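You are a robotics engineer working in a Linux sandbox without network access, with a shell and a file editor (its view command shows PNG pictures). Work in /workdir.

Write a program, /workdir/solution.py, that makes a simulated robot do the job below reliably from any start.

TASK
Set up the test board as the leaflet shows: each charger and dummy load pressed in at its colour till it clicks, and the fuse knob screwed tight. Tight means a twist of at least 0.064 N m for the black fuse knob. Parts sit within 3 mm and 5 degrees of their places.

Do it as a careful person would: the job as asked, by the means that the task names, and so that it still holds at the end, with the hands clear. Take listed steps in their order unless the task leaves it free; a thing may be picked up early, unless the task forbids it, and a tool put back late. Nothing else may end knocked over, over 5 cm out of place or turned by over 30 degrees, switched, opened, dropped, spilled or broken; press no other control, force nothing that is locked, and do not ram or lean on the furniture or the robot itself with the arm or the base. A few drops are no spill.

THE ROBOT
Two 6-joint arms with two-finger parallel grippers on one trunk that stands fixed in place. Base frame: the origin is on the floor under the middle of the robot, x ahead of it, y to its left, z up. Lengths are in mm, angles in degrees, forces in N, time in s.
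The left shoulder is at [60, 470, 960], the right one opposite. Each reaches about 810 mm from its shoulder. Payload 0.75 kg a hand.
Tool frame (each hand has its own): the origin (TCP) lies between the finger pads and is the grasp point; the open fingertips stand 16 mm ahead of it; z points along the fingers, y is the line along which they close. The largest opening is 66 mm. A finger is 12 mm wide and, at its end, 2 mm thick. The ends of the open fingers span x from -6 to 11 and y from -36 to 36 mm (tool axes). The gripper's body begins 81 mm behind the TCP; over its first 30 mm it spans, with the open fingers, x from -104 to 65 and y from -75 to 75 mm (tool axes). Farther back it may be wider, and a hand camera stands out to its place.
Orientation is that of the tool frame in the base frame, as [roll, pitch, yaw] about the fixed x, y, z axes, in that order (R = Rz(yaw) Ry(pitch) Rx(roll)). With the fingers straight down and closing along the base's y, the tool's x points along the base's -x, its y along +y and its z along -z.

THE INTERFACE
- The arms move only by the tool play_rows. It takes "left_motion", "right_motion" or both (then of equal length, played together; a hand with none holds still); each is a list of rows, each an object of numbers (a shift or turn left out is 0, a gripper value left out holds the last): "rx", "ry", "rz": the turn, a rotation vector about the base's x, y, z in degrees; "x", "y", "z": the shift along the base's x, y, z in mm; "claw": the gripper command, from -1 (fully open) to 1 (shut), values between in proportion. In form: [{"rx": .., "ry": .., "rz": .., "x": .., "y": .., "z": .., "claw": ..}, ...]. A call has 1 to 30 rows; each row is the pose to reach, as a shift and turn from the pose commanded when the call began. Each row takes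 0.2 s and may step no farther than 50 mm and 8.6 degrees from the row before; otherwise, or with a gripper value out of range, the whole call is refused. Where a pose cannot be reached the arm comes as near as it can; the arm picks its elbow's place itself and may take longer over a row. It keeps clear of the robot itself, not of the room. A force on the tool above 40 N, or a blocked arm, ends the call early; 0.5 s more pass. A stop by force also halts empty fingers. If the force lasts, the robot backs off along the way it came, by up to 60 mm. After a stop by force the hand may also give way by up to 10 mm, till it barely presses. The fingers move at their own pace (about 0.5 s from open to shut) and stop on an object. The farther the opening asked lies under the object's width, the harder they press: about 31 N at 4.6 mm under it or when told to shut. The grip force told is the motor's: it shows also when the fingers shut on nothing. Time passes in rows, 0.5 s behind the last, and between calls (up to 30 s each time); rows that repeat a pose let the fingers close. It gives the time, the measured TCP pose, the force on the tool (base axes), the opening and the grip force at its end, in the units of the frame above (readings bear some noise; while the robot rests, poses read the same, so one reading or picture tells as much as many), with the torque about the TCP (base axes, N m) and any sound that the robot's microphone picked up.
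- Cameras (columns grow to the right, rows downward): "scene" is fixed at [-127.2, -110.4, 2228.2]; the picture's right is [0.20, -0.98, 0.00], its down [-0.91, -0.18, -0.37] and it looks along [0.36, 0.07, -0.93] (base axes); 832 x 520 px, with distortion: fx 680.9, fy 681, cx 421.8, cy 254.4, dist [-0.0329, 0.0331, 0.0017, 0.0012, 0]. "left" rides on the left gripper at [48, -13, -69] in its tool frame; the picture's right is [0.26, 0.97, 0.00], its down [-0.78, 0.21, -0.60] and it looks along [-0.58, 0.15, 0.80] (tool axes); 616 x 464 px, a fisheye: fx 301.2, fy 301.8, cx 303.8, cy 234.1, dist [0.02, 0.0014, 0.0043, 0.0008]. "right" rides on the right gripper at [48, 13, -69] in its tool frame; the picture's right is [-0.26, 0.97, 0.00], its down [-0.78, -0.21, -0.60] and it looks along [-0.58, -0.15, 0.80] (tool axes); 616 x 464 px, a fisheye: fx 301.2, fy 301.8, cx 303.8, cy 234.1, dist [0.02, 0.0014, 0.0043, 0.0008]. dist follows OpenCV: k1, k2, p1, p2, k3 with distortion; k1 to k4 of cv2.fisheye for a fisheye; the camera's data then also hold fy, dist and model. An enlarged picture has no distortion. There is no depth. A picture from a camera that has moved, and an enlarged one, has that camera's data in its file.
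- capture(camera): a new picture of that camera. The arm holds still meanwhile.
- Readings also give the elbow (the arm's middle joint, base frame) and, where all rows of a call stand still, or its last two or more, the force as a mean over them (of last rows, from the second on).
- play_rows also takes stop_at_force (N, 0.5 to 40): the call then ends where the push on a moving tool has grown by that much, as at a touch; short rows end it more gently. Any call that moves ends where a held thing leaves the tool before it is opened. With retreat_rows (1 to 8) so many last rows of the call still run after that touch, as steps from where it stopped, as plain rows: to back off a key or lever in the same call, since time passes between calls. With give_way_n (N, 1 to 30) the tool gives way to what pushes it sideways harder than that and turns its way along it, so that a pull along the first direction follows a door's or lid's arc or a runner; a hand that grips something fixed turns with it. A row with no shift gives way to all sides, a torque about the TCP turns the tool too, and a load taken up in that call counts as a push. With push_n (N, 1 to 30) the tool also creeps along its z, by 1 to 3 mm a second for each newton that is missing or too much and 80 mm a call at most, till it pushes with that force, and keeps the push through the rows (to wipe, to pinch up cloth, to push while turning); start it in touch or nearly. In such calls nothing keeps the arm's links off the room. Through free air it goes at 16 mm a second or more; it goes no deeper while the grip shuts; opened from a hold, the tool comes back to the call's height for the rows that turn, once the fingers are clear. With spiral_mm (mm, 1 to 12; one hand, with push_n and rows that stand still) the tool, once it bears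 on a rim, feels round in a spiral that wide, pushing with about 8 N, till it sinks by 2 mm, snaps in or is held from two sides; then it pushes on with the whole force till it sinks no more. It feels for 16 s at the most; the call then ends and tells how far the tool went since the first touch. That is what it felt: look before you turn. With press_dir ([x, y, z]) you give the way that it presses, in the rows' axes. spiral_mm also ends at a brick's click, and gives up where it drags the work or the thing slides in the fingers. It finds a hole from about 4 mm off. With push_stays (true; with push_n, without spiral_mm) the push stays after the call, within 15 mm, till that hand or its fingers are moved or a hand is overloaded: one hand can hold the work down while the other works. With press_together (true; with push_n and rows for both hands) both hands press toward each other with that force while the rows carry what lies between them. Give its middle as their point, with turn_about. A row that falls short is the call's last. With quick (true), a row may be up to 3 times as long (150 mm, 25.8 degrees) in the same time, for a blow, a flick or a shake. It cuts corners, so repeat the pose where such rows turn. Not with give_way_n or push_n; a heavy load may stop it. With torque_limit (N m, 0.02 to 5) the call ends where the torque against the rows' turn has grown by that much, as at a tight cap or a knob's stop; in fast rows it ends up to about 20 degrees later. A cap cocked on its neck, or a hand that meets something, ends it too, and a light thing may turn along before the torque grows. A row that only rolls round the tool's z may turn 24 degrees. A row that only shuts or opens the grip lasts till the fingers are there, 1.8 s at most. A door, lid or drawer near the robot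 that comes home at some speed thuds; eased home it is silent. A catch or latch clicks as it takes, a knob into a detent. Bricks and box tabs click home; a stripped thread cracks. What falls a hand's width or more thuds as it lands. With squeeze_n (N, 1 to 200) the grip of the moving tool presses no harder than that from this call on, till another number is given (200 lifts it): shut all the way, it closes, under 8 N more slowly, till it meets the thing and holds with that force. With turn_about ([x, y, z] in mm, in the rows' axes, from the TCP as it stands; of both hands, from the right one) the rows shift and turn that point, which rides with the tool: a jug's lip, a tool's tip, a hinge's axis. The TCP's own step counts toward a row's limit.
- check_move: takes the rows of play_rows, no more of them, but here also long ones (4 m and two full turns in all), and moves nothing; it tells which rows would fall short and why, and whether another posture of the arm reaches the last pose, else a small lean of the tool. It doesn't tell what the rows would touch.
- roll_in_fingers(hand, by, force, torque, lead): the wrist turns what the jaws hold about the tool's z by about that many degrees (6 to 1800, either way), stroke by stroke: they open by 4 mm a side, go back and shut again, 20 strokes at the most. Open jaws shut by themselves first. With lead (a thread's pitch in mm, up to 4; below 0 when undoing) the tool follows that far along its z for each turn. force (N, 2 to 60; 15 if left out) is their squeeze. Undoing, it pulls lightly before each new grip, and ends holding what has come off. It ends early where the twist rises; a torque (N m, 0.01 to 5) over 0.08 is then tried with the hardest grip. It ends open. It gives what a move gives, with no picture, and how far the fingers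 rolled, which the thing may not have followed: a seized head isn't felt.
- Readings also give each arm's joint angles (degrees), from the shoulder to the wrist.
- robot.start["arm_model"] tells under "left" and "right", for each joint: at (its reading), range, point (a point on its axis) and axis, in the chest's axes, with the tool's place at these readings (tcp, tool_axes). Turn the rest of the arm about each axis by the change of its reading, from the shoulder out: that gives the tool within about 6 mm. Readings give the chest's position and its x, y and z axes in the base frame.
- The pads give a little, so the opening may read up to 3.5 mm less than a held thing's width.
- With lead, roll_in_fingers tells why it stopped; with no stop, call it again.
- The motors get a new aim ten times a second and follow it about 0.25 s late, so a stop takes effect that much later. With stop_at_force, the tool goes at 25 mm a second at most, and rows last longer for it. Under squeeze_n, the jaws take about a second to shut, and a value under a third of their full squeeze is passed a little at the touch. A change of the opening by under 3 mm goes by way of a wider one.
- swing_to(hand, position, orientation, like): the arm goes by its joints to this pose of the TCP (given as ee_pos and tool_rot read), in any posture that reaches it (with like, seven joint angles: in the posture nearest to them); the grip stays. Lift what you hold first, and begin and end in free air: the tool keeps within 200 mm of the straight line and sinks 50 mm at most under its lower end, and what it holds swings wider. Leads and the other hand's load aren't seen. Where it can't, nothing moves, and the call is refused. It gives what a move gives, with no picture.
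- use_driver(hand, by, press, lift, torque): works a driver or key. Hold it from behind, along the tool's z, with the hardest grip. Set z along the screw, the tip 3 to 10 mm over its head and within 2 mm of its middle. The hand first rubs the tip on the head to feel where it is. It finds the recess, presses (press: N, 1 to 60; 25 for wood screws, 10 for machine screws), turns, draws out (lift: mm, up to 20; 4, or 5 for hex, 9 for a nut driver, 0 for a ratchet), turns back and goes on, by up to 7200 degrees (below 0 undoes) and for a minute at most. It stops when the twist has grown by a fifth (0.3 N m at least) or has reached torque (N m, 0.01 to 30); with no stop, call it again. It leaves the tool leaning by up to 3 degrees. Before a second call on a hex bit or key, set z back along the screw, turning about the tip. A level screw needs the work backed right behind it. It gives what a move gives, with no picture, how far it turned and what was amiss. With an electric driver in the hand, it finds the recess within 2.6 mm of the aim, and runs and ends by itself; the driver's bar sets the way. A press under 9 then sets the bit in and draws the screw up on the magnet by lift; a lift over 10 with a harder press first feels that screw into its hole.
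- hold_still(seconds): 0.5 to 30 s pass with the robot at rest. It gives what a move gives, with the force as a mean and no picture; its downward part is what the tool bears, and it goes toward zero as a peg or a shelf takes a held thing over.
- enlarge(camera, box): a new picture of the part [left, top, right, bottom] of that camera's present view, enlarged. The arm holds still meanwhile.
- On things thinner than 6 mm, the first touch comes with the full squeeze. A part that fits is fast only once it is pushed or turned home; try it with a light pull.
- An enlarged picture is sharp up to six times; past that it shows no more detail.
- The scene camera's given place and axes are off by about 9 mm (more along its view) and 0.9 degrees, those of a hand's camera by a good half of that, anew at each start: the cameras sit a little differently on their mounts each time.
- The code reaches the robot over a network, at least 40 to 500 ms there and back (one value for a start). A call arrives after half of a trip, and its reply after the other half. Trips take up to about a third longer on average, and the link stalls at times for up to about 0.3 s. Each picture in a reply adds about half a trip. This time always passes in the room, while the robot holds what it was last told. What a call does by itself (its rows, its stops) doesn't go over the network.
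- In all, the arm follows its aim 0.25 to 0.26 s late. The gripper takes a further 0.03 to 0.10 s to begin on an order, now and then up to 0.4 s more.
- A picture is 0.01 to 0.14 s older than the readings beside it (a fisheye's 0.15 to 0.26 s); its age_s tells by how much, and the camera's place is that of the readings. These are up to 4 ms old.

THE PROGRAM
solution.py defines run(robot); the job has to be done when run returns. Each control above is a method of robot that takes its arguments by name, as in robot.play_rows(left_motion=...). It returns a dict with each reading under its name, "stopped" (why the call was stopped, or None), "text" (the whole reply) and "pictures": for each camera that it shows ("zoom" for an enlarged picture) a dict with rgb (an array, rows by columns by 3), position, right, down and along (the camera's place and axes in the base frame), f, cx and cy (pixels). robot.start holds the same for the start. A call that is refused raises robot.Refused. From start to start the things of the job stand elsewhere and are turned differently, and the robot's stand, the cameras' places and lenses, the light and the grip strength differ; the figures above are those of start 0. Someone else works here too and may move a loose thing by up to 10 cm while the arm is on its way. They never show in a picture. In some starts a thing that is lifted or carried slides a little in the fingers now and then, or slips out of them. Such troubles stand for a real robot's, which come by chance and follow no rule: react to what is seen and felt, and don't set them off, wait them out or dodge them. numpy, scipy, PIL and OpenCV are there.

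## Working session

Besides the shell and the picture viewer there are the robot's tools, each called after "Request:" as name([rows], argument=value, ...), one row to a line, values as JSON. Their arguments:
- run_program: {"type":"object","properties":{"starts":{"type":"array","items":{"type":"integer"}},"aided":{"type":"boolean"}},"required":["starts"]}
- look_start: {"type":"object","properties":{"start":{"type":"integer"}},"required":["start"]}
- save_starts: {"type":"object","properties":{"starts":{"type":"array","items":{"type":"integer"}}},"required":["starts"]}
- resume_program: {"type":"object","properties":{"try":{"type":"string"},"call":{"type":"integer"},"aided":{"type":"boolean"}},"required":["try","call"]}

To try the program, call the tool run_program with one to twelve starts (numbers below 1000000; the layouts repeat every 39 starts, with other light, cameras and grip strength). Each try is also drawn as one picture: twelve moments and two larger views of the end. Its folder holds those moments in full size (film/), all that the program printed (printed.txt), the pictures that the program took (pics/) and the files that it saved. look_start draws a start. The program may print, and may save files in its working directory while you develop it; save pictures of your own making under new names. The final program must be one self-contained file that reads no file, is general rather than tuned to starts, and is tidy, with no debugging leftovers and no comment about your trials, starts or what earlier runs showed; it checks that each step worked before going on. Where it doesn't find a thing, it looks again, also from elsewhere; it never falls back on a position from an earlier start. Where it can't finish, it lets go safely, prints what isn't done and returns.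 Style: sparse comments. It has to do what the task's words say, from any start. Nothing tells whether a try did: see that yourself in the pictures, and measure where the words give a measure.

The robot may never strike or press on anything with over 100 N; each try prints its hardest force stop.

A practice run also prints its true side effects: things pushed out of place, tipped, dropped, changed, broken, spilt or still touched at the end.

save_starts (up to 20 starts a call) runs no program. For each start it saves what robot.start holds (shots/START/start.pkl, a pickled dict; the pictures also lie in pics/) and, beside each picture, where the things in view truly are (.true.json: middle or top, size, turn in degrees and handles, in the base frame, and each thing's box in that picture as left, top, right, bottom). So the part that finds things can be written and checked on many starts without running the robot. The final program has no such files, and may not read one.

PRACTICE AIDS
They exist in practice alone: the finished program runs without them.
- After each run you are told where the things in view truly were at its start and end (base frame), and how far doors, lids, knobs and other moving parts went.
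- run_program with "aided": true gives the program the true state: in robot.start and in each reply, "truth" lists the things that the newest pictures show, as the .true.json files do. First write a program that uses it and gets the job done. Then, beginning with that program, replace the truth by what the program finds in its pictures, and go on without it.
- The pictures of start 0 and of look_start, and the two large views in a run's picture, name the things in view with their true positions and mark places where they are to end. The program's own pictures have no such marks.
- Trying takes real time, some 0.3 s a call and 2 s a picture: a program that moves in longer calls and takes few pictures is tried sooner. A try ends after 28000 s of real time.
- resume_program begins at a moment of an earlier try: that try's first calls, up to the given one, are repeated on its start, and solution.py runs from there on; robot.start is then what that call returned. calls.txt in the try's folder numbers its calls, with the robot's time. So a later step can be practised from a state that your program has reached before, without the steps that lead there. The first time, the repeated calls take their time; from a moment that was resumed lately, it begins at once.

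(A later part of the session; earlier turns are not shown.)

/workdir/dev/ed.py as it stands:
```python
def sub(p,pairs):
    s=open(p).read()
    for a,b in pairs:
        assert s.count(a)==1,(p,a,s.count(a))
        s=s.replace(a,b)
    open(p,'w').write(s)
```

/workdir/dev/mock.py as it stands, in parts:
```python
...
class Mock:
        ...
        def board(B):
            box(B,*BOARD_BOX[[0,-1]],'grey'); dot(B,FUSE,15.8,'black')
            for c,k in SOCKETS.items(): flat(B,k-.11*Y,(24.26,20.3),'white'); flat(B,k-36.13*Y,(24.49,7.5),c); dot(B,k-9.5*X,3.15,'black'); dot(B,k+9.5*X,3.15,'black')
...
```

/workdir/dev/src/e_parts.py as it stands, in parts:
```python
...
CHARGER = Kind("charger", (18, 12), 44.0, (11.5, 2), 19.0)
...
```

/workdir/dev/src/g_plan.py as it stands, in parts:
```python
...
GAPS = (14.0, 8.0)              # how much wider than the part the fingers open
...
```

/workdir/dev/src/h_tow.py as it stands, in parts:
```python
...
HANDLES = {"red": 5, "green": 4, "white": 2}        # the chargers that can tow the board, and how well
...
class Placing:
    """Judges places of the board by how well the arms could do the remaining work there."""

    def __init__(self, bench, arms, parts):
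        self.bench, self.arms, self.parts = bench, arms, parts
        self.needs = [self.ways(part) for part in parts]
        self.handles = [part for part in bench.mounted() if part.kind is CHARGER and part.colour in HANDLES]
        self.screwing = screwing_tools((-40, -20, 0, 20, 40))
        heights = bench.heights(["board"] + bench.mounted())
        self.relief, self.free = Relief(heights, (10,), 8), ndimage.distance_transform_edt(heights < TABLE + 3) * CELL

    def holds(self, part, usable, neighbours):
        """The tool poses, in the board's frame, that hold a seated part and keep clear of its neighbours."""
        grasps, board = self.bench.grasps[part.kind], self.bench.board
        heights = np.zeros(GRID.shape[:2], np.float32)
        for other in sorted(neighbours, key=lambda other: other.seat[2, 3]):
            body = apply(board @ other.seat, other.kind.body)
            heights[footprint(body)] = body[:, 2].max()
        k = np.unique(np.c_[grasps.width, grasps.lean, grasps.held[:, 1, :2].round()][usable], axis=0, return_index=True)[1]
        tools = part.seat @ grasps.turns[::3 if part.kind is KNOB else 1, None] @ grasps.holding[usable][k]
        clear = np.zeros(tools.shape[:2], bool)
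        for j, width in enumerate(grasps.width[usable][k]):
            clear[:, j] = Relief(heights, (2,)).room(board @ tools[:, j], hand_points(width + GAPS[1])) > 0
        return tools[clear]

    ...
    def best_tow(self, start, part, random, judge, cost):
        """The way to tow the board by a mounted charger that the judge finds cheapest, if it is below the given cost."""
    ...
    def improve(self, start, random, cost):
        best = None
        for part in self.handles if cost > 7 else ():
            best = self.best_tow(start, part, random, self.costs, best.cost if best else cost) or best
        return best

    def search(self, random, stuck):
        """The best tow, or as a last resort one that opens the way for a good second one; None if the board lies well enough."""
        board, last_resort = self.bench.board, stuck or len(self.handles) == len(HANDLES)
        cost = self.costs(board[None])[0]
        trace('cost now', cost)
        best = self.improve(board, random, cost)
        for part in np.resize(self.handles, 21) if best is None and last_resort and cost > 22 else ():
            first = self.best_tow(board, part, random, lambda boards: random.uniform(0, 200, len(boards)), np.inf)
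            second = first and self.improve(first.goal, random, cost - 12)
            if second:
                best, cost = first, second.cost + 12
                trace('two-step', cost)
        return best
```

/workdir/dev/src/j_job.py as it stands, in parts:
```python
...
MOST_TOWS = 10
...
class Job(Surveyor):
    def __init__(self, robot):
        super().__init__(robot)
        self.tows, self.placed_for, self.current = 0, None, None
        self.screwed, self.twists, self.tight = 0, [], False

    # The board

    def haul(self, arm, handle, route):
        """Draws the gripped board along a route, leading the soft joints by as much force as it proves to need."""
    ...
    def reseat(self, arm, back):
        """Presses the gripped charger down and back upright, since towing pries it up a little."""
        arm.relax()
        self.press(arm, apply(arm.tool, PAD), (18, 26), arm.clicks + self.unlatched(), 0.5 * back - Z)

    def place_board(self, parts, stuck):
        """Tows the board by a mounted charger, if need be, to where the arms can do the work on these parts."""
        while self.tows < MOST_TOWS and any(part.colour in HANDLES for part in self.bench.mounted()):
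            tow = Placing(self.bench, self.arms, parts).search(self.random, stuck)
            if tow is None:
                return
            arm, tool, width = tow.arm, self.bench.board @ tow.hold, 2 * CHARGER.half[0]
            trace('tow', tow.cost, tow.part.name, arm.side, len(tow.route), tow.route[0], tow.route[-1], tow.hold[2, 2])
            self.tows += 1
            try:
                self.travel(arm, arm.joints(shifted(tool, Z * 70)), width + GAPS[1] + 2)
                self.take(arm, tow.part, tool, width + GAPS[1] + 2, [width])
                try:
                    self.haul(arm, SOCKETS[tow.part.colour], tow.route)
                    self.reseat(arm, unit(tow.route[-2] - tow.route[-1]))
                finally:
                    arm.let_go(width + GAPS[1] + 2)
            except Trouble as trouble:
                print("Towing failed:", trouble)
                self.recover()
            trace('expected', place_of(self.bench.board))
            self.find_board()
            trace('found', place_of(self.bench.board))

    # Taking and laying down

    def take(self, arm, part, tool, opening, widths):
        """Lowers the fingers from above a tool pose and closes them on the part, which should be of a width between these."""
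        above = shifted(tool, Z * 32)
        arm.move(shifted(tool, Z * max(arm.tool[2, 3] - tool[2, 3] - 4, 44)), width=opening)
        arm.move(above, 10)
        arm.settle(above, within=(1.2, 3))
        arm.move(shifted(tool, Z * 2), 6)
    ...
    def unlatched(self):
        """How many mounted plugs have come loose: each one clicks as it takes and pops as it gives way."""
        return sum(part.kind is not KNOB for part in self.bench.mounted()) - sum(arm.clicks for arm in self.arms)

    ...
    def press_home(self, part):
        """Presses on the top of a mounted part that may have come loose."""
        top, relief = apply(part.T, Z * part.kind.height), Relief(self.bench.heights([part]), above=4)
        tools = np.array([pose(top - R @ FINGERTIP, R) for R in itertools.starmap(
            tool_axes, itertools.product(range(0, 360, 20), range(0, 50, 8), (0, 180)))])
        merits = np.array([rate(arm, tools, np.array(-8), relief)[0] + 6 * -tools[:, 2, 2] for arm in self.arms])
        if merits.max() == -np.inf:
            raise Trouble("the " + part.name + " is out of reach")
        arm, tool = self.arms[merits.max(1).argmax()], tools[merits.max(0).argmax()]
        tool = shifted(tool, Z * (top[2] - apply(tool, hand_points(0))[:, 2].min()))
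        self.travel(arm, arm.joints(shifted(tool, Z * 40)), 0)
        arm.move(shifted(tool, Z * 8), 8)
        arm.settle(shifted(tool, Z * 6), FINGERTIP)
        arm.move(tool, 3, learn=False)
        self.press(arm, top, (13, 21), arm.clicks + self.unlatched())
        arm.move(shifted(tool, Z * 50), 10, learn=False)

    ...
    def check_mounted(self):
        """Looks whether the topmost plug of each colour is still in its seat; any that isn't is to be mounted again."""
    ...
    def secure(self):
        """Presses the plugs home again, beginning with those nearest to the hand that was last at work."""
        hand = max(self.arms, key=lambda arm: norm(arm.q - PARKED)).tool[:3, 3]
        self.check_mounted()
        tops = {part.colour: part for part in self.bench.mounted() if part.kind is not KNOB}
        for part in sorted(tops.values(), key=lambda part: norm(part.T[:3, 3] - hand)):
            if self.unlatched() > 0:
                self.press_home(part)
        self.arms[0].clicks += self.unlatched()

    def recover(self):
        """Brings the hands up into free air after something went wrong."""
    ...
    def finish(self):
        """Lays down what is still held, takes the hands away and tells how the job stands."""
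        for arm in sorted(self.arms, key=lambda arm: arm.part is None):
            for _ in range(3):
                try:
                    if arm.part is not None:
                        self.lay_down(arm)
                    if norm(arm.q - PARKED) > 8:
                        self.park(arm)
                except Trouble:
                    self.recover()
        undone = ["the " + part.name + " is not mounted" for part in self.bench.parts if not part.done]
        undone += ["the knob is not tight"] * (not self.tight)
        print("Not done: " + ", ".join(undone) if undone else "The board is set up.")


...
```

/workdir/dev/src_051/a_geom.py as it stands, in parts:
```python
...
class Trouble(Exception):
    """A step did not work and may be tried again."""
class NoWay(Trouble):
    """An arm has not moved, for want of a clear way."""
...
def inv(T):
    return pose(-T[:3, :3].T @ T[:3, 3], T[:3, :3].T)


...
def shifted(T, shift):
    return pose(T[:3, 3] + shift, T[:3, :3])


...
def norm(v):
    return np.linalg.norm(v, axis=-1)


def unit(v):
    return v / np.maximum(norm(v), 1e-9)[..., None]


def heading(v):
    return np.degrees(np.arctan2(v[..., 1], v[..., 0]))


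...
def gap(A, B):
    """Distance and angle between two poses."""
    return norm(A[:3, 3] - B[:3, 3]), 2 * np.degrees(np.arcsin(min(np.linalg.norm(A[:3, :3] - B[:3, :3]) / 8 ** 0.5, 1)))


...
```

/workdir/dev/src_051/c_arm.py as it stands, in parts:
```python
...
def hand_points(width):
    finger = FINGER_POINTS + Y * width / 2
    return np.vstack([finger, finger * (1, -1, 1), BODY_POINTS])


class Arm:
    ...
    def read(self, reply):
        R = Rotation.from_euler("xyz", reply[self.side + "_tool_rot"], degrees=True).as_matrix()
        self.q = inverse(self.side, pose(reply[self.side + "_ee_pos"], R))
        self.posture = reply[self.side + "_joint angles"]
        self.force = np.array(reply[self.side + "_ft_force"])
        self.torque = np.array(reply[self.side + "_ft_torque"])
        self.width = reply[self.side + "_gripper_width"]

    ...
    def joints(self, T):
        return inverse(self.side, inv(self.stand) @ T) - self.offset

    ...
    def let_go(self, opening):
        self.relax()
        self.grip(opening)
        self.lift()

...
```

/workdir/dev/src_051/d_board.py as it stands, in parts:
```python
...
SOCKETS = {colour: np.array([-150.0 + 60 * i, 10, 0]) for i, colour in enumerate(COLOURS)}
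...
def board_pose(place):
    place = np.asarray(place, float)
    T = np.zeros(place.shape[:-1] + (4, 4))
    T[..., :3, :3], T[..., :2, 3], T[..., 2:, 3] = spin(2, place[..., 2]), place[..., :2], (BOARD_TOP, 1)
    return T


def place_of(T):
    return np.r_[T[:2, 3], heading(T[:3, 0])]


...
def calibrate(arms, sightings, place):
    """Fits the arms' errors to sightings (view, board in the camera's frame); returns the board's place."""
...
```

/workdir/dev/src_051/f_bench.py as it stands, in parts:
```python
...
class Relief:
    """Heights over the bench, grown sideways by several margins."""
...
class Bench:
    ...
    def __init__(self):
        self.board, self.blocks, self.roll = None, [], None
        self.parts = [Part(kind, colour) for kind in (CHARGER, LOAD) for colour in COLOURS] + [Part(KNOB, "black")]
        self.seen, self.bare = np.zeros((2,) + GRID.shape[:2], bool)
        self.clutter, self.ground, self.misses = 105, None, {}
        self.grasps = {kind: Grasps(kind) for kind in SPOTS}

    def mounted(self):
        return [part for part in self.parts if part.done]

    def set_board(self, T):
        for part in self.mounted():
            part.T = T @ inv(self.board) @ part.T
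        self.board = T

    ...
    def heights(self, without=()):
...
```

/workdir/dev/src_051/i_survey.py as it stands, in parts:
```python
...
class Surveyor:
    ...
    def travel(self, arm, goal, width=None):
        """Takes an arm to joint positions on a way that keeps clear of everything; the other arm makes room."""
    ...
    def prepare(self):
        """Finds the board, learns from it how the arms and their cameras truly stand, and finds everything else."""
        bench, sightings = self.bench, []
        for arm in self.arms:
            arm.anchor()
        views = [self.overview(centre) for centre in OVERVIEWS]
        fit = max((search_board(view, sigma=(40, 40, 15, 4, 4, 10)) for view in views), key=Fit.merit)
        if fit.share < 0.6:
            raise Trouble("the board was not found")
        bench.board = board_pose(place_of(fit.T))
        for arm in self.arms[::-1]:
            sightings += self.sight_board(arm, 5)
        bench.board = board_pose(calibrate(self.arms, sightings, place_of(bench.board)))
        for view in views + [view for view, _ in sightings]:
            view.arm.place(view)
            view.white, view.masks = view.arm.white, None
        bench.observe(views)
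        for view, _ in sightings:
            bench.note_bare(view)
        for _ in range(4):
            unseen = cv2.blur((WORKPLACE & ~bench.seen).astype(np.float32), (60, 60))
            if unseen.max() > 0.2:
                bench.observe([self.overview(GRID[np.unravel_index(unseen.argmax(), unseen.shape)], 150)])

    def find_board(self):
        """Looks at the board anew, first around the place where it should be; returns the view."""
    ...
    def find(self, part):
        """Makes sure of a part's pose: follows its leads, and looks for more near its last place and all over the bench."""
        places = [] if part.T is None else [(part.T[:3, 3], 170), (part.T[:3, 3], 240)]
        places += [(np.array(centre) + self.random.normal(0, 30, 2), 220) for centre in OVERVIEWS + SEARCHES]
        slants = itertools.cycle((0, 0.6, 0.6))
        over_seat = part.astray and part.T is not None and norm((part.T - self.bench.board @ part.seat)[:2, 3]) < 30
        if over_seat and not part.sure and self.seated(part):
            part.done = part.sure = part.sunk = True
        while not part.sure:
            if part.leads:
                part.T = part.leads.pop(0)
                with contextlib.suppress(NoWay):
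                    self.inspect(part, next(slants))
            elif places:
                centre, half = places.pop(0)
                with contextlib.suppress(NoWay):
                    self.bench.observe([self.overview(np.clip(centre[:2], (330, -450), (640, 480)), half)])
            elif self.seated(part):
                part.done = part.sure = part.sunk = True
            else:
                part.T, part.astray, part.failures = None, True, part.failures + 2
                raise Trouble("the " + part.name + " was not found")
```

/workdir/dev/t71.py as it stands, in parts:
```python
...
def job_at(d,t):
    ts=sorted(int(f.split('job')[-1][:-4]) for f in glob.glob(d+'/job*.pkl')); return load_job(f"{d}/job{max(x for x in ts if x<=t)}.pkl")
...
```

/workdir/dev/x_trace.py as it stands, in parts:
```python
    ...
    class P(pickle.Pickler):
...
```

```bash
cd /workdir/dev; PYTHONPATH=. python3 - <<'EOF'
from ed import sub
s=open('src/h_tow.py').read(); i=s.index('    def search(self, random, stuck):')
s=s[:i]+'''    def first_of_two(self, random, cost):
        """A tow that opens the way for a second one, if both together are below the given cost."""
        best = None
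        for part in np.resize(self.handles, 21) if cost > 22 else ():
            first = self.best_tow(self.bench.board, part, random, lambda boards: random.uniform(0, 200, len(boards)), np.inf)
            second = first and self.improve(first.goal, random, cost - 12)
            if second:
                best, cost = first, second.cost + 12
                trace('two-step', cost)
        return best

    def search(self, random, stuck):
        """The best tow, or as a last resort the first of two; None if the board lies well enough."""
        cost = self.costs(self.bench.board[None])[0]
        trace('cost now', cost)
        best = self.improve(self.bench.board, random, cost)
        if best is None and (stuck or len(self.handles) == len(HANDLES)):
            return self.first_of_two(random, cost)
        return best


class Homing(Placing):
    """Judges places of the finished board by how far they are from where it was found."""

    def __init__(self, bench, arms):
        super().__init__(bench, arms, [], margin=5)

    def costs(self, boards):
        away = inv(self.bench.home) @ boards
        return 0.7 * np.clip(norm(away[:, :2, 3]) - 18, 0, None) + 1.6 * np.clip(np.abs(heading(away[:, :3, 0])) - 14, 0, None)

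    def way_home(self, random):
        cost = self.costs(self.bench.board[None])[0]
        best = self.improve(self.bench.board, random, cost)
        return self.first_of_two(random, best.cost if best else cost) or best
'''
open('src/h_tow.py','w').write(s)
sub('src/h_tow.py',[("""    def __init__(self, bench, arms, parts):
        self.bench, self.arms, self.parts = bench, arms, parts
""","""    def __init__(self, bench, arms, parts, margin=2):
        self.bench, self.arms, self.parts, self.margin = bench, arms, parts, margin
"""),("Relief(heights, (2,)).room(board","Relief(heights, (self.margin,)).room(board")])
sub('src/f_bench.py',[("self.board, self.blocks, self.roll = None, [], None","self.board, self.home, self.blocks, self.roll = None, None, [], None"),
("""    def set_board(self, T):""","""    def displaced(self):
        \"\"\"Whether the board is away from where it was found.\"\"\"
        return self.home is not None and bool(np.any(np.array(gap(self.board, self.home)) > (42, 26)))

    def set_board(self, T):""")])
sub('src/i_survey.py',[("        bench.board = board_pose(calibrate(","        bench.board = bench.home = board_pose(calibrate(")])
s=open('src/j_job.py').read(); i=s.index('    def place_board('); j=s.index('    # Taking and laying down')
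s=s[:i]+'''    def move_board(self, tow):
        \"\"\"Tows the board by a mounted charger and looks where it has got to.\"\"\"
        arm, tool, width = tow.arm, self.bench.board @ tow.hold, 2 * CHARGER.half[0]
        opening = width + GAPS[1] + 2
        trace('tow', tow.cost, tow.part.name, arm.side, len(tow.route), tow.route[0], tow.route[-1], tow.hold[2, 2])
        try:
            self.travel(arm, arm.joints(shifted(tool, Z * 70)), opening)
            self.take(arm, tow.part, tool, opening, [width])
            try:
                self.haul(arm, SOCKETS[tow.part.colour], tow.route)
                self.reseat(arm, unit(tow.route[-2] - tow.route[-1]))
            finally:
                arm.let_go(opening)
        except Trouble as trouble:
            print("Towing failed:", trouble)
            self.recover()
        trace('expected', place_of(self.bench.board))
        self.find_board()
        trace('found', place_of(self.bench.board), gap(self.bench.board, self.bench.home))

    def place_board(self, parts, stuck):
        \"\"\"Brings the board, if need be, to where the arms can do the work on these parts.\"\"\"
        while self.tows < MOST_TOWS and any(part.colour in HANDLES for part in self.bench.mounted()):
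            tow = Placing(self.bench, self.arms, parts).search(self.random, stuck)
            if tow is None:
                return
            self.tows += 1
            self.move_board(tow)

    def return_board(self):
        self.tows_back += 1
        tow = Homing(self.bench, self.arms).way_home(self.random)
        if tow is not None:
            self.move_board(tow)

'''+s[j:]
open('src/j_job.py','w').write(s)
sub('src/j_job.py',[("self.tows, self.placed_for, self.current = 0, None, None","self.tows, self.tows_back, self.placed_for, self.current = 0, 0, None, None"),
("""                    self.check_mounted()
                else:
                    return
""","""                    self.check_mounted()
                elif self.bench.displaced() and self.tows_back < MOST_TOWS:
                    self.return_board()
                else:
                    return
"""),
("""* (not self.tight)
""","""* (not self.tight) + ["the board is not back in its place"] * self.bench.displaced()
""")])
EOF
./build.sh x_trace.py; cat > t119.py <<'EOF'
exec(open('/workdir/dev/t71.py').read().split("if sys.argv[0]")[0])
from multiprocessing import Pool
trace=lambda *a:None
def one(d):
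    ts=sorted(int(f.split('job')[-1][:-4]) for f in glob.glob(d+'/job*.pkl')); home=job_at(d,ts[0]).bench.board; job=job_at(d,ts[-1]); b=job.bench; b.home=home
    for p in b.parts: p.done,p.held,p.T=True,False,b.board@p.seat
    for a in job.arms: a.part=None
    out=[d[-3:],np.round(gap(b.board,home))]; t=time.time()
    for k in range(8):
        if not b.displaced(): out.append('HOME'); break
        tow=Homing(b,job.arms).way_home(job.random)
        if tow is None: out.append('none'); continue
        room=Relief(b.heights([tow.part]),(1,2,3,4,6,8),2.5).room((b.board@tow.hold)[None],hand_points(46))
        b.set_board(board_pose(place_of(tow.goal)+job.random.normal(0,(4,4,2)))); out.append('%s %s t%.0f r%d n%d %s'%(tow.part.colour,tow.arm.side[0],np.degrees(np.arccos(-tow.hold[2,2])),room[0],len(tow.route),np.round(gap(b.board,home))))
    return out+['%.0fs'%(time.time()-t)]
with Pool(2) as P:
    for o in P.imap(one,sorted(glob.glob('/workdir/runs/04[6789]*')+glob.glob('/workdir/runs/050*'))): print(*o,sep=' | ')
EOF
OMP_NUM_THREADS=1 OPENBLAS_NUM_THREADS=1 timeout 500 python3 t119.py
```

```text
2282 ../solution.py
226 | [98. 19.] | green r t34 r6 n8 [15.  1.] | HOME | 0s
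227 | [174.  41.] | white r t34 r6 n12 [102.  44.] | green l t34 r4 n11 [ 9. 12.] | HOME | 5s
228 | [113.   7.] | green r t24 r4 n8 [8. 8.] | HOME | 0s
230 | [102.  14.] | green l t24 r4 n8 [12.  0.] | HOME | 0s
231 | [72.  1.] | green l t34 r4 n5 [14.  1.] | HOME | 0s
232 | [121.  35.] | green r t24 r4 n12 [12.  3.] | HOME | 0s
245 | [133.  37.] | white l t34 r4 n12 [15.  8.] | HOME | 0s
248 | [294.  23.] | white r t34 r4 n8 [215.  45.] | white r t34 r4 n8 [180.  68.] | green l t34 r6 n19 [11. 16.] | HOME | 15s
238 | [307.  53.] | red r t34 r4 n21 [168.  24.] | green l t55 r6 n9 [112.   1.] | red r t34 r6 n12 [19.  5.] | HOME | 10s
242 | [48. 59.] | green l t55 r6 n6 [85. 46.] | white r t34 r4 n11 [16. 14.] | HOME | 3s
249 | [266.  28.] | white r t34 r6 n21 [18.  0.] | HOME | 0s
250 | [114.   3.] | green r t34 r6 n8 [15.  1.] | HOME | 0s
255 | [187.  28.] | green r t41 r6 n15 [17.  1.] | HOME | 0s
260 | [314.  16.] | red r t41 r6 n26 [26. 20.] | HOME | 7s
263 | [113.  13.] | green r t34 r4 n8 [20.  2.] | HOME | 0s
268 | [69.  7.] | green l t34 r4 n5 [13.  3.] | HOME | 0s
242 | [35. 55.] | green l t48 r6 n11 [119.  21.] | white l t34 r6 n12 [ 8. 13.] | HOME | 3s
260 | [318.  21.] | white r t34 r4 n8 [245.  11.] | green l t34 r6 n4 [228.   0.] | red r t24 r3 n16 [12.  0.] | HOME | 13s
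263 | [120.  16.] | green r t34 r6 n9 [5. 2.] | HOME | 0s
268 | [68.  7.] | green l t34 r4 n5 [17.  1.] | HOME | 0s
270 | [78.  2.] | green l t34 r3 n6 [12.  4.] | HOME | 0s
271 | [120.  35.] | green r t34 r4 n12 [16.  4.] | HOME | 0s
272 | [85.  0.] | green l t34 r6 n6 [8. 2.] | HOME | 0s
273 | [156.  25.] | red l t34 r6 n14 [33.  4.] | HOME | 0s
277 | [308.  54.] | red r t34 r4 n17 [179.  35.] | green l t34 r4 n10 [86.  8.] | red r t34 r6 n7 [22.  9.] | HOME | 9s
281 | [39. 56.] | red r t34 r6 n11 [54. 34.] | green l t34 r6 n8 [20. 12.] | HOME | 3s
291 | [212.  31.] | white r t34 r6 n12 [110.  17.] | green l t34 r4 n9 [26.  1.] | HOME | 6s
294 | [183.  36.] | green r t41 r6 n15 [16.  2.] | HOME | 0s
299 | [321.  22.] | white r t41 r6 n24 [48. 14.] | green l t34 r4 n5 [15.  2.] | HOME | 7s
302 | [110.  58.] | white l t34 r3 n3 [132.  54.] | green l t34 r6 n15 [23. 12.] | HOME | 8s
307 | [72.  4.] | green l t34 r4 n5 [14.  3.] | HOME | 0s
311 | [57.  2.] | green l t24 r3 n4 [24.  1.] | HOME | 0s
319 | [186.  44.] | white r t48 r6 n15 [17. 14.] | HOME | 0s
332 | [237.  41.] | white r t34 r6 n19 [ 5. 11.] | HOME | 0s
334 | [127.  23.] | green r t34 r6 n11 [13.  8.] | HOME | 0s
335 | [253.  21.] | white r t34 r4 n19 [20.  6.] | HOME | 0s
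336 | [28.  9.] | HOME | 0s
337 | [0. 0.] | HOME | 0s
339 | [52.  9.] | green l t34 r4 n4 [18.  2.] | HOME | 0s
340 | [214.  58.] | green l t34 r4 n19 [13. 10.] | HOME | 0s
```

```bash
cd /workdir/dev; PYTHONPATH=. python3 - <<'EOF'
from ed import sub
sub('src/j_job.py',[("""raise Trouble("the " + part.name + " is out of reach")""","""raise NoWay("the " + part.name + " is out of reach")"""),
("""                self.press_home(part)
        self.arms[0].clicks += self.unlatched()
""","""                with contextlib.suppress(NoWay):
                    self.press_home(part)
        self.loose |= self.unlatched() > 0
        self.arms[0].clicks += self.unlatched()
"""),
("""        self.screwed, self.twists, self.tight = 0, [], False

    # The board""","""        self.screwed, self.twists, self.tight, self.loose = 0, [], False, False

    # The board"""),
("""        undone += ["the knob is not tight"] * (not self.tight) + ["the board is not back in its place"] * self.bench.displaced()
""","""        undone += ["a plug may be loose"] * self.loose + ["the knob is not tight"] * (not self.tight)
        undone += ["the board is not back in its place"] * self.bench.displaced()
""")])
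EOF
./build.sh x_trace.py; ./m_all.sh 4 8 21 26 | cut -c1-250; cp -r src src_052
```

```text
2285 ../solution.py
4 OK  cpu 24 t 906 pics 53 tows 6 grips 19  
8 OK  cpu 18 t 1013 pics 61 tows 5 grips 19  {'seat of red load was not where it should be': 1, 'black knob could not be lined up': 2, 'black knob did not go home': 1}
21 OK  cpu 13 t 848 pics 57 tows 2 grips 16  {'black knob did not go home': 4, 'black knob did not find its hole': 1}
26 OK  cpu 22 t 920 pics 56 tows 5 grips 19  
```

Request:
run_program(starts=[316,320,326,330,333,338,341,344])

```text
start 316: the program ran to its end; ended at 1481 s after 677 calls; force stops 9, the hardest at 40 N; side effects: none; picture: runs/051_start316/film.png
truly, at the start (base frame, mm): test board middle [618.0, 36.0, 772.0], turned 16.0 degrees; red charger middle [601.0, 309.0, 788.0], turned -89.0 degrees; red dummy load middle [481.0, -318.0, 792.0], turned -95.0 degrees; white charger middle [579.0, 456.0, 762.0], turned 85.0 degrees; white dummy load middle [619.0, -262.0, 792.0], turned -95.0 degrees; blue charger middle [712.0, 218.0, 762.0], turned 169.0 degrees; blue dummy load middle [487.0, -250.0, 792.0], turned -95.0 degrees; yellow charger middle [600.0, 377.0, 788.0], turned -89.0 degrees; yellow dummy load middle [547.0, -324.0, 792.0], turned -95.0 degrees; green charger middle [535.0, 308.0, 788.0], turned -89.0 degrees; green dummy load middle [553.0, -256.0, 792.0], turned -95.0 degrees; black fuse knob middle [705.0, -369.0, 769.0], turned 167.0 degrees; charger block middle [601.0, 343.0, 763.0], turned -89.0 degrees
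truly, at the end (base frame, mm): test board middle [479.0, -66.0, 772.0], turned 44.0 degrees; red charger middle [365.0, -162.0, 808.0], turned -136.0 degrees; red dummy load middle [366.0, -161.0, 856.0], turned -136.0 degrees; white charger middle [408.0, -121.0, 808.0], turned 44.0 degrees; white dummy load middle [408.0, -120.0, 855.0], turned -136.0 degrees; blue charger middle [450.0, -80.0, 807.0], turned -136.0 degrees; blue dummy load middle [450.0, -80.0, 855.0], turned -136.0 degrees; yellow charger middle [494.0, -38.0, 807.0], turned -136.0 degrees; yellow dummy load middle [494.0, -38.0, 855.0], turned -136.0 degrees; green charger middle [537.0, 4.0, 808.0], turned -136.0 degrees; green dummy load middle [537.0, 4.0, 855.0], turned -136.0 degrees; black fuse knob middle [582.0, 48.0, 795.0], turned 85.0 degrees; twelve volt two amp adapter box lid middle [200.0, 814.0, 1008.0], turned to -0.0 degrees (shut 0.0, open 170.0); twelve volt two amp adapter box middle [200.0, 810.0, 984.0], turned -87.0 degrees; free end of the full spare tape roll middle [424.0, 740.0, 984.0], turned to 0.0 degrees (shut -10.0, open 178.0); full spare tape roll middle [410.0, 800.0, 984.0], turned -90.0 degrees
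truly, parts that move: free end of the full spare tape roll turns from -10 (shut) to 178 (open) degrees: 0 at the start, 0 to 0 on the way, 0 at the end; twelve volt two amp adapter box lid turns from 0 (shut) to 170 (open) degrees: -0 at the start, -0 to -0 on the way, -0 at the end; flat adapter box lid turns from 0 (shut) to 170 (open) degrees: -0 at the start, -0 to -0 on the way, -0 at the end; gashed adapter box lid turns from 0 (shut) to 170 (open) degrees: -0 at the start, -0 to -0 on the way, -0 at the end; long box lid turns from 0 (shut) to 170 (open) degrees: -0 at the start, -0 to -0 on the way, -0 at the end; small flat box lid turns from 0 (shut) to 170 (open) degrees: -0 at the start, -0 to -0 on the way, -0 at the end; free end of the packing tape roll turns from -10 (shut) to 178 (open) degrees: 0 at the start, 0 to 0 on the way, 0 at the end
Trying again: the green charger did not find its hole
Trying again: the arm was stopped: stopped in row 8 (left hand): the held thing left the tool; the commanded pose is now the measured one
Trying again: the blue charger did not find its hole
Towing failed: the board does not follow
Towing failed: the board does not follow
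Towing failed: the board does not follow
Towing failed: the board does not follow
Towing failed: the board does not follow
Towing failed: the board does not follow
Towing failed: the board does not follow
Towing failed: the board does not follow
Towing failed: the board does not follow
Not done: the board is not back in its place

start 320: the program ran to its end; ended at 1249 s after 525 calls; force stops 1, the hardest at 40 N; side effects: none; picture: runs/051_start320/film.png
truly, at the start (base frame, mm): test board middle [414.0, 78.0, 772.0], turned -28.0 degrees; red charger middle [460.0, 267.0, 762.0], turned 154.0 degrees; red dummy load middle [341.0, -231.0, 792.0], turned -94.0 degrees; white charger middle [394.0, 434.0, 788.0], turned -90.0 degrees; white dummy load middle [477.0, -172.0, 792.0], turned -94.0 degrees; blue charger middle [601.0, 362.0, 762.0], turned 23.0 degrees; blue dummy load middle [345.0, -163.0, 792.0], turned -94.0 degrees; yellow charger middle [374.0, 541.0, 762.0], turned 42.0 degrees; yellow dummy load middle [407.0, -236.0, 792.0], turned -94.0 degrees; green charger middle [394.0, 366.0, 788.0], turned -90.0 degrees; green dummy load middle [411.0, -168.0, 792.0], turned -94.0 degrees; black fuse knob middle [586.0, -128.0, 769.0], turned 18.0 degrees; load block middle [409.0, -202.0, 763.0], turned -94.0 degrees; charger block middle [460.0, 400.0, 763.0], turned -90.0 degrees; packing tape roll middle [552.0, 586.0, 774.0], turned -87.0 degrees; free end of the full spare tape roll middle [274.0, 789.0, 984.0], turned to 0.0 degrees (shut -10.0, open 178.0)
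truly, at the end (base frame, mm): test board middle [415.0, 92.0, 772.0], turned -26.0 degrees; red charger middle [285.0, 168.0, 807.0], turned 154.0 degrees; red dummy load middle [285.0, 168.0, 855.0], turned 154.0 degrees; white charger middle [339.0, 141.0, 807.0], turned -26.0 degrees; white dummy load middle [339.0, 141.0, 855.0], turned 154.0 degrees; blue charger middle [393.0, 114.0, 807.0], turned -26.0 degrees; blue dummy load middle [393.0, 114.0, 855.0], turned 154.0 degrees; yellow charger middle [446.0, 88.0, 807.0], turned 154.0 degrees; yellow dummy load middle [446.0, 88.0, 855.0], turned -26.0 degrees; green charger middle [500.0, 61.0, 808.0], turned -26.0 degrees; green dummy load middle [500.0, 61.0, 855.0], turned 154.0 degrees; black fuse knob middle [556.0, 33.0, 795.0], turned 143.0 degrees; free end of the full spare tape roll middle [274.0, 789.0, 984.0], turned to 0.0 degrees (shut -10.0, open 178.0); full spare tape roll middle [260.0, 850.0, 984.0], turned -90.0 degrees; charger block middle [460.0, 400.0, 763.0], turned -90.0 degrees
truly, parts that move: free end of the full spare tape roll turns from -10 (shut) to 178 (open) degrees: 0 at the start, 0 to 0 on the way, 0 at the end; gashed adapter box lid turns from 0 (shut) to 170 (open) degrees: -0 at the start, -0 to -0 on the way, -0 at the end; flat adapter box lid turns from 0 (shut) to 170 (open) degrees: -0 at the start, -0 to -0 on the way, -0 at the end; long box lid turns from 0 (shut) to 170 (open) degrees: -0 at the start, -0 to -0 on the way, -0 at the end; small flat box lid turns from 0 (shut) to 170 (open) degrees: -0 at the start, -0 to -0 on the way, -0 at the end
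Towing failed: the board does not follow
Towing failed: the board does not follow
The board is set up.

start 326: the program ran to its end; ended at 1224 s after 577 calls; force stops 2, the hardest at 40 N; side effects: none; picture: runs/051_start326/film.png
truly, at the start (base frame, mm): test board middle [566.0, -2.0, 772.0], turned 68.0 degrees; red charger middle [560.0, 266.0, 788.0], turned -90.0 degrees; red dummy load middle [403.0, -369.0, 792.0], turned -91.0 degrees; white charger middle [404.0, 279.0, 762.0], turned -85.0 degrees; white dummy load middle [536.0, -304.0, 792.0], turned -91.0 degrees; blue charger middle [719.0, 276.0, 762.0], turned -92.0 degrees; blue dummy load middle [404.0, -301.0, 792.0], turned -91.0 degrees; yellow charger middle [481.0, 435.0, 762.0], turned 112.0 degrees; yellow dummy load middle [469.0, -371.0, 792.0], turned -91.0 degrees; green charger middle [494.0, 266.0, 788.0], turned -90.0 degrees; green dummy load middle [470.0, -303.0, 792.0], turned -91.0 degrees; black fuse knob middle [686.0, -346.0, 769.0], turned -55.0 degrees; load block middle [470.0, -337.0, 763.0], turned -91.0 degrees; charger block middle [560.0, 300.0, 763.0], turned -90.0 degrees
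truly, at the end (base frame, mm): test board middle [588.0, -2.0, 772.0], turned 84.0 degrees; red charger middle [562.0, -150.0, 808.0], turned -96.0 degrees; red dummy load middle [562.0, -150.0, 855.0], turned -96.0 degrees; white charger middle [568.0, -91.0, 807.0], turned 84.0 degrees; white dummy load middle [568.0, -91.0, 855.0], turned -96.0 degrees; blue charger middle [575.0, -31.0, 807.0], turned -96.0 degrees; blue dummy load middle [575.0, -31.0, 855.0], turned -96.0 degrees; yellow charger middle [582.0, 29.0, 807.0], turned 84.0 degrees; yellow dummy load middle [582.0, 29.0, 855.0], turned -96.0 degrees; green charger middle [588.0, 87.0, 808.0], turned -96.0 degrees; green dummy load middle [588.0, 86.0, 856.0], turned -95.0 degrees; black fuse knob middle [595.0, 151.0, 795.0], turned -56.0 degrees; free end of the full spare tape roll middle [374.0, 690.0, 984.0], turned to 0.0 degrees (shut -10.0, open 178.0); twelve volt two amp adapter box lid middle [150.0, 764.0, 1008.0], turned to -0.0 degrees (shut 0.0, open 170.0); twelve volt two amp adapter box middle [150.0, 760.0, 984.0], turned -87.0 degrees; full spare tape roll middle [360.0, 750.0, 984.0], turned -90.0 degrees
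truly, parts that move: free end of the full spare tape roll turns from -10 (shut) to 178 (open) degrees: 0 at the start, 0 to 0 on the way, 0 at the end; twelve volt two amp adapter box lid turns from 0 (shut) to 170 (open) degrees: -0 at the start, -0 to -0 on the way, -0 at the end; flat adapter box lid turns from 0 (shut) to 170 (open) degrees: -0 at the start, -0 to -0 on the way, -0 at the end; gashed adapter box lid turns from 0 (shut) to 170 (open) degrees: -0 at the start, -0 to -0 on the way, -0 at the end; long box lid turns from 0 (shut) to 170 (open) degrees: -0 at the start, -0 to -0 on the way, -0 at the end; small flat box lid turns from 0 (shut) to 170 (open) degrees: -0 at the start, -0 to -0 on the way, -0 at the end
Trying again: the white charger did not find its hole
Trying again: the white charger did not go home
Towing failed: the board does not follow
Towing failed: the board does not follow
Trying again: the yellow charger is no longer where it was
Towing failed: the board does not follow
Towing failed: the board does not follow
Towing failed: the board does not follow
The board is set up.

start 330: the program ran to its end; ended at 1169 s after 636 calls; force stops 10, the hardest at 40 N; side effects: none; picture: runs/051_start330/film.png
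truly, at the start (base frame, mm): test board middle [518.0, -14.0, 772.0], turned 32.0 degrees; red charger middle [548.0, 243.0, 788.0], turned -96.0 degrees; red dummy load middle [442.0, -323.0, 792.0], turned -86.0 degrees; white charger middle [501.0, 443.0, 762.0], turned -123.0 degrees; white dummy load middle [569.0, -247.0, 792.0], turned -86.0 degrees; blue charger middle [712.0, 241.0, 762.0], turned 120.0 degrees; blue dummy load middle [437.0, -256.0, 792.0], turned -86.0 degrees; yellow charger middle [556.0, 310.0, 788.0], turned -96.0 degrees; yellow dummy load middle [508.0, -319.0, 792.0], turned -86.0 degrees; green charger middle [482.0, 250.0, 788.0], turned -96.0 degrees; green dummy load middle [503.0, -251.0, 792.0], turned -86.0 degrees; black fuse knob middle [682.0, -250.0, 768.0], turned -44.0 degrees; charger block middle [552.0, 277.0, 763.0], turned -96.0 degrees; load block middle [505.0, -285.0, 763.0], turned -86.0 degrees
truly, at the end (base frame, mm): test board middle [479.0, -11.0, 772.0], turned 32.0 degrees; red charger middle [348.0, -82.0, 809.0], turned -148.0 degrees; red dummy load middle [350.0, -81.0, 856.0], turned -148.0 degrees; white charger middle [398.0, -50.0, 808.0], turned 32.0 degrees; white dummy load middle [399.0, -50.0, 855.0], turned -148.0 degrees; blue charger middle [448.0, -18.0, 808.0], turned 32.0 degrees; blue dummy load middle [449.0, -18.0, 855.0], turned -147.0 degrees; yellow charger middle [499.0, 14.0, 807.0], turned -148.0 degrees; yellow dummy load middle [499.0, 14.0, 855.0], turned -147.0 degrees; green charger middle [550.0, 46.0, 808.0], turned -148.0 degrees; green dummy load middle [551.0, 47.0, 856.0], turned -147.0 degrees; black fuse knob middle [603.0, 80.0, 795.0], turned 0.0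 degrees; free end of the full spare tape roll middle [374.0, 689.0, 984.0], turned to 0.0 degrees (shut -10.0, open 178.0); twelve volt two amp adapter box lid middle [150.0, 764.0, 1008.0], turned to -0.0 degrees (shut 0.0, open 170.0); twelve volt two amp adapter box middle [150.0, 760.0, 984.0], turned -87.0 degrees; full spare tape roll middle [360.0, 750.0, 984.0], turned -90.0 degrees
truly, parts that move: free end of the full spare tape roll turns from -10 (shut) to 178 (open) degrees: 0 at the start, 0 to 0 on the way, 0 at the end; twelve volt two amp adapter box lid turns from 0 (shut) to 170 (open) degrees: -0 at the start, -0 to -0 on the way, -0 at the end; gashed adapter box lid turns from 0 (shut) to 170 (open) degrees: -0 at the start, -0 to -0 on the way, -0 at the end; flat adapter box lid turns from 0 (shut) to 170 (open) degrees: -0 at the start, -0 to -0 on the way, -0 at the end; long box lid turns from 0 (shut) to 170 (open) degrees: -0 at the start, -0 to -0 on the way, -0 at the end; small flat box lid turns from 0 (shut) to 170 (open) degrees: -0 at the start, -0 to -0 on the way, -0 at the end
Trying again: the black knob did not go home
Towing failed: the board does not follow
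Towing failed: the board does not follow
Towing failed: the board does not follow
Towing failed: the board does not follow
Towing failed: the board does not follow
Towing failed: the board does not follow
Towing failed: the board does not follow
Towing failed: the board does not follow
Towing failed: the board does not follow
Towing failed: the board does not follow
The board is set up.

start 333: the program ran to its end; ended at 1165 s after 640 calls; force stops 9, the hardest at 40 N; side effects: none; picture: runs/051_start333/film.png
truly, at the start (base frame, mm): test board middle [568.0, 97.0, 772.0], turned 164.0 degrees; red charger middle [560.0, 266.0, 788.0], turned -90.0 degrees; red dummy load middle [505.0, -378.0, 792.0], turned -70.0 degrees; white charger middle [387.0, 404.0, 762.0], turned 117.0 degrees; white dummy load middle [606.0, -269.0, 792.0], turned -70.0 degrees; blue charger middle [626.0, 266.0, 788.0], turned -90.0 degrees; blue dummy load middle [482.0, -314.0, 792.0], turned -70.0 degrees; yellow charger middle [498.0, 453.0, 762.0], turned 128.0 degrees; yellow dummy load middle [567.0, -355.0, 792.0], turned -70.0 degrees; green charger middle [494.0, 266.0, 788.0], turned -90.0 degrees; green dummy load middle [544.0, -291.0, 792.0], turned -70.0 degrees; black fuse knob middle [711.0, -283.0, 763.0], turned -93.0 degrees; charger block middle [560.0, 300.0, 763.0], turned -90.0 degrees; load block middle [555.0, -323.0, 763.0], turned -70.0 degrees
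truly, at the end (base frame, mm): test board middle [542.0, 68.0, 772.0], turned -177.0 degrees; red charger middle [693.0, 66.0, 808.0], turned -177.0 degrees; red dummy load middle [693.0, 66.0, 855.0], turned 2.0 degrees; white charger middle [633.0, 63.0, 807.0], turned -177.0 degrees; white dummy load middle [633.0, 63.0, 855.0], turned -177.0 degrees; blue charger middle [572.0, 59.0, 807.0], turned -177.0 degrees; blue dummy load middle [572.0, 59.0, 855.0], turned 3.0 degrees; yellow charger middle [513.0, 56.0, 807.0], turned 3.0 degrees; yellow dummy load middle [513.0, 56.0, 855.0], turned 3.0 degrees; green charger middle [453.0, 53.0, 808.0], turned 3.0 degrees; green dummy load middle [454.0, 53.0, 856.0], turned 3.0 degrees; black fuse knob middle [390.0, 50.0, 795.0], turned 81.0 degrees; free end of the full spare tape roll middle [374.0, 689.0, 984.0], turned to 0.0 degrees (shut -10.0, open 178.0); full spare tape roll middle [360.0, 750.0, 984.0], turned -90.0 degrees
truly, parts that move: free end of the full spare tape roll turns from -10 (shut) to 178 (open) degrees: 0 at the start, 0 to 0 on the way, 0 at the end; flat adapter box lid turns from 0 (shut) to 170 (open) degrees: -0 at the start, -0 to -0 on the way, -0 at the end; long box lid turns from 0 (shut) to 170 (open) degrees: -0 at the start, -0 to -0 on the way, -0 at the end; small flat box lid turns from 0 (shut) to 170 (open) degrees: -0 at the start, -0 to -0 on the way, -0 at the end; gashed adapter box lid turns from 0 (shut) to 170 (open) degrees: -0 at the start, -0 to -0 on the way, -0 at the end; twelve volt two amp adapter box lid turns from 0 (shut) to 170 (open) degrees: -0 at the start, -0 to -0 on the way, -0 at the end
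Trying again: the blue charger did not find its hole
Trying again: the blue charger did not find its hole
Trying again: the yellow charger did not find its hole
Trying again: the yellow charger did not find its hole
Trying again: the yellow charger did not go home
Trying again: the yellow charger did not find its hole
Towing failed: the board does not follow
Towing failed: the board does not follow
Towing failed: the board does not follow
Towing failed: the board does not follow
Towing failed: the board does not follow
Towing failed: the board does not follow
Towing failed: the board does not follow
Towing failed: the board does not follow
Towing failed: the board does not follow
The board is set up.

start 338: the program ran to its end; ended at 1315 s after 641 calls; force stops 10, the hardest at 40 N; side effects: none; picture: runs/051_start338/film.png
truly, at the start (base frame, mm): test board middle [595.0, 68.0, 772.0], turned 50.0 degrees; red charger middle [610.0, 316.0, 788.0], turned -90.0 degrees; red dummy load middle [503.0, -283.0, 792.0], turned -112.0 degrees; white charger middle [455.0, 385.0, 762.0], turned -87.0 degrees; white dummy load middle [651.0, -269.0, 792.0], turned -112.0 degrees; blue charger middle [763.0, 301.0, 762.0], turned 2.0 degrees; blue dummy load middle [528.0, -220.0, 792.0], turned -112.0 degrees; yellow charger middle [541.0, 460.0, 762.0], turned 57.0 degrees; yellow dummy load middle [564.0, -307.0, 792.0], turned -112.0 degrees; green charger middle [544.0, 316.0, 788.0], turned -90.0 degrees; green dummy load middle [589.0, -244.0, 792.0], turned -112.0 degrees; black fuse knob middle [747.0, -274.0, 769.0], turned -156.0 degrees; charger block middle [610.0, 350.0, 763.0], turned -90.0 degrees; load block middle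 [577.0, -276.0, 763.0], turned -112.0 degrees
truly, at the end (base frame, mm): test board middle [428.0, -97.0, 772.0], turned 57.0 degrees; red charger middle [338.0, -216.0, 808.0], turned -123.0 degrees; red dummy load middle [338.0, -215.0, 856.0], turned -123.0 degrees; white charger middle [370.0, -166.0, 808.0], turned -123.0 degrees; white dummy load middle [371.0, -166.0, 855.0], turned -123.0 degrees; blue charger middle [403.0, -117.0, 807.0], turned -123.0 degrees; blue dummy load middle [403.0, -117.0, 855.0], turned -123.0 degrees; yellow charger middle [436.0, -66.0, 808.0], turned -123.0 degrees; yellow dummy load middle [436.0, -66.0, 855.0], turned -123.0 degrees; green charger middle [469.0, -16.0, 808.0], turned -123.0 degrees; green dummy load middle [469.0, -16.0, 855.0], turned -123.0 degrees; black fuse knob middle [503.0, 37.0, 795.0], turned 158.0 degrees
truly, parts that move: flat adapter box lid turns from 0 (shut) to 170 (open) degrees: -0 at the start, -0 to -0 on the way, -0 at the end; gashed adapter box lid turns from 0 (shut) to 170 (open) degrees: -0 at the start, -0 to -0 on the way, -0 at the end; long box lid turns from 0 (shut) to 170 (open) degrees: -0 at the start, -0 to -0 on the way, -0 at the end; small flat box lid turns from 0 (shut) to 170 (open) degrees: -0 at the start, -0 to -0 on the way, -0 at the end
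Trying again: the black knob did not go home
Towing failed: the board does not follow
Towing failed: the board does not follow
Towing failed: the board does not follow
Towing failed: the board does not follow
Towing failed: the board does not follow
Towing failed: the board does not follow
Towing failed: the board does not follow
Towing failed: the board does not follow
Towing failed: the board does not follow
Towing failed: the board does not follow
Not done: the board is not back in its place

start 341: the program ran to its end; ended at 1112 s after 582 calls; force stops 8, the hardest at 40 N; side effects: none; picture: runs/051_start341/film.png
truly, at the start (base frame, mm): test board middle [503.0, 35.0, 772.0], turned -136.0 degrees; red charger middle [510.0, 266.0, 788.0], turned -90.0 degrees; red dummy load middle [416.0, -310.0, 792.0], turned -109.0 degrees; white charger middle [423.0, 423.0, 762.0], turned -30.0 degrees; white dummy load middle [563.0, -288.0, 792.0], turned -109.0 degrees; blue charger middle [607.0, 417.0, 762.0], turned -10.0 degrees; blue dummy load middle [438.0, -246.0, 792.0], turned -109.0 degrees; yellow charger middle [499.0, 420.0, 762.0], turned -98.0 degrees; yellow dummy load middle [479.0, -331.0, 792.0], turned -109.0 degrees; green charger middle [444.0, 266.0, 788.0], turned -90.0 degrees; green dummy load middle [501.0, -267.0, 792.0], turned -109.0 degrees; black fuse knob middle [542.0, -352.0, 775.0], turned -109.0 degrees; load block middle [490.0, -299.0, 763.0], turned -109.0 degrees; charger block middle [510.0, 300.0, 763.0], turned -90.0 degrees; free end of the full spare tape roll middle [324.0, 690.0, 984.0], turned to 0.0 degrees (shut -10.0, open 178.0); packing tape roll middle [618.0, 521.0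, 774.0], turned -86.0 degrees
truly, at the end (base frame, mm): test board middle [470.0, 18.0, 772.0], turned -151.0 degrees; red charger middle [607.0, 81.0, 807.0], turned -151.0 degrees; red dummy load middle [607.0, 81.0, 855.0], turned -152.0 degrees; white charger middle [554.0, 52.0, 808.0], turned 29.0 degrees; white dummy load middle [554.0, 53.0, 855.0], turned -152.0 degrees; blue charger middle [501.0, 24.0, 807.0], turned -151.0 degrees; blue dummy load middle [501.0, 24.0, 855.0], turned 28.0 degrees; yellow charger middle [449.0, -5.0, 808.0], turned 29.0 degrees; yellow dummy load middle [449.0, -5.0, 855.0], turned -150.0 degrees; green charger middle [396.0, -33.0, 808.0], turned -151.0 degrees; green dummy load middle [397.0, -33.0, 855.0], turned -151.0 degrees; black fuse knob middle [340.0, -64.0, 795.0], turned -7.0 degrees; free end of the full spare tape roll middle [324.0, 690.0, 984.0], turned to 0.0 degrees (shut -10.0, open 178.0); full spare tape roll middle [310.0, 750.0, 984.0], turned -90.0 degrees
truly, parts that move: free end of the full spare tape roll turns from -10 (shut) to 178 (open) degrees: 0 at the start, 0 to 0 on the way, 0 at the end; gashed adapter box lid turns from 0 (shut) to 170 (open) degrees: -0 at the start, -0 to -0 on the way, -0 at the end; twelve volt two amp adapter box lid turns from 0 (shut) to 170 (open) degrees: -0 at the start, -0 to -0 on the way, -0 at the end; flat adapter box lid turns from 0 (shut) to 170 (open) degrees: -0 at the start, -0 to -0 on the way, -0 at the end; long box lid turns from 0 (shut) to 170 (open) degrees: -0 at the start, -0 to -0 on the way, -0 at the end; small flat box lid turns from 0 (shut) to 170 (open) degrees: -0 at the start, -0 to -0 on the way, -0 at the end
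Towing failed: the board does not follow
Trying again: the white load did not find its hole
Towing failed: the board does not follow
Towing failed: the board does not follow
Towing failed: the board does not follow
Towing failed: the board does not follow
Towing failed: the board does not follow
Towing failed: the board does not follow
Towing failed: the board does not follow
The board is set up.

start 344: the program ran to its end; ended at 1281 s after 629 calls; force stops 3, the hardest at 40 N; side effects: none; picture: runs/051_start344/film.png
truly, at the start (base frame, mm): test board middle [434.0, -1.0, 772.0], turned 37.0 degrees; red charger middle [433.0, 226.0, 762.0], turned 60.0 degrees; red dummy load middle [389.0, -310.0, 792.0], turned -86.0 degrees; white charger middle [291.0, 313.0, 762.0], turned 118.0 degrees; white dummy load middle [516.0, -233.0, 792.0], turned -86.0 degrees; blue charger middle [536.0, 195.0, 762.0], turned -166.0 degrees; blue dummy load middle [384.0, -242.0, 792.0], turned -86.0 degrees; yellow charger middle [460.0, 384.0, 788.0], turned -90.0 degrees; yellow dummy load middle [455.0, -306.0, 792.0], turned -86.0 degrees; green charger middle [346.0, 215.0, 762.0], turned 123.0 degrees; green dummy load middle [450.0, -238.0, 792.0], turned -86.0 degrees; black fuse knob middle [595.0, -245.0, 769.0], turned 143.0 degrees; charger block middle [460.0, 350.0, 763.0], turned -90.0 degrees; load block middle [453.0, -272.0, 763.0], turned -86.0 degrees; packing tape roll middle [567.0, 521.0, 774.0], turned -76.0 degrees
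truly, at the end (base frame, mm): test board middle [407.0, -15.0, 772.0], turned 43.0 degrees; red charger middle [290.0, -110.0, 808.0], turned 43.0 degrees; red dummy load middle [290.0, -110.0, 855.0], turned -137.0 degrees; white charger middle [334.0, -69.0, 808.0], turned 43.0 degrees; white dummy load middle [334.0, -69.0, 855.0], turned -137.0 degrees; blue charger middle [378.0, -28.0, 807.0], turned 43.0 degrees; blue dummy load middle [378.0, -28.0, 855.0], turned -137.0 degrees; yellow charger middle [422.0, 13.0, 808.0], turned -137.0 degrees; yellow dummy load middle [422.0, 13.0, 855.0], turned -138.0 degrees; green charger middle [466.0, 53.0, 807.0], turned -137.0 degrees; green dummy load middle [466.0, 53.0, 855.0], turned 43.0 degrees; black fuse knob middle [512.0, 96.0, 795.0], turned -52.0 degrees; charger block middle [460.0, 350.0, 763.0], turned -90.0 degrees; load block middle [454.0, -272.0, 763.0], turned -86.0 degrees
truly, parts that move: gashed adapter box lid turns from 0 (shut) to 170 (open) degrees: -0 at the start, -0 to -0 on the way, -0 at the end; twelve volt two amp adapter box lid turns from 0 (shut) to 170 (open) degrees: -0 at the start, -0 to -0 on the way, -0 at the end; flat adapter box lid turns from 0 (shut) to 170 (open) degrees: -0 at the start, -0 to -0 on the way, -0 at the end; small flat box lid turns from 0 (shut) to 170 (open) degrees: -0 at the start, -0 to -0 on the way, -0 at the end; free end of the packing tape roll turns from -10 (shut) to 178 (open) degrees: 0 at the start, 0 to 0 on the way, 0 at the end; long box lid turns from 0 (shut) to 170 (open) degrees: -0 at the start, -0 to -0 on the way, -0 at the end
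Towing failed: the arm was stopped: left hand out of reach, approached as far as the arm can
Trying again: the blue charger did not find its hole
Trying again: the white charger did not go home
Trying again: the arm was stopped: stopped in row 7 (left hand): the force on the tool passed its limit at 40 N (the readings are from after the stop); the commanded pose is now the measured one
Trying again: the seat of the white charger was not where it should be
Trying again: the white charger did not find its hole
Towing failed: the board does not follow
Towing failed: the board does not follow
The board is set up.
```

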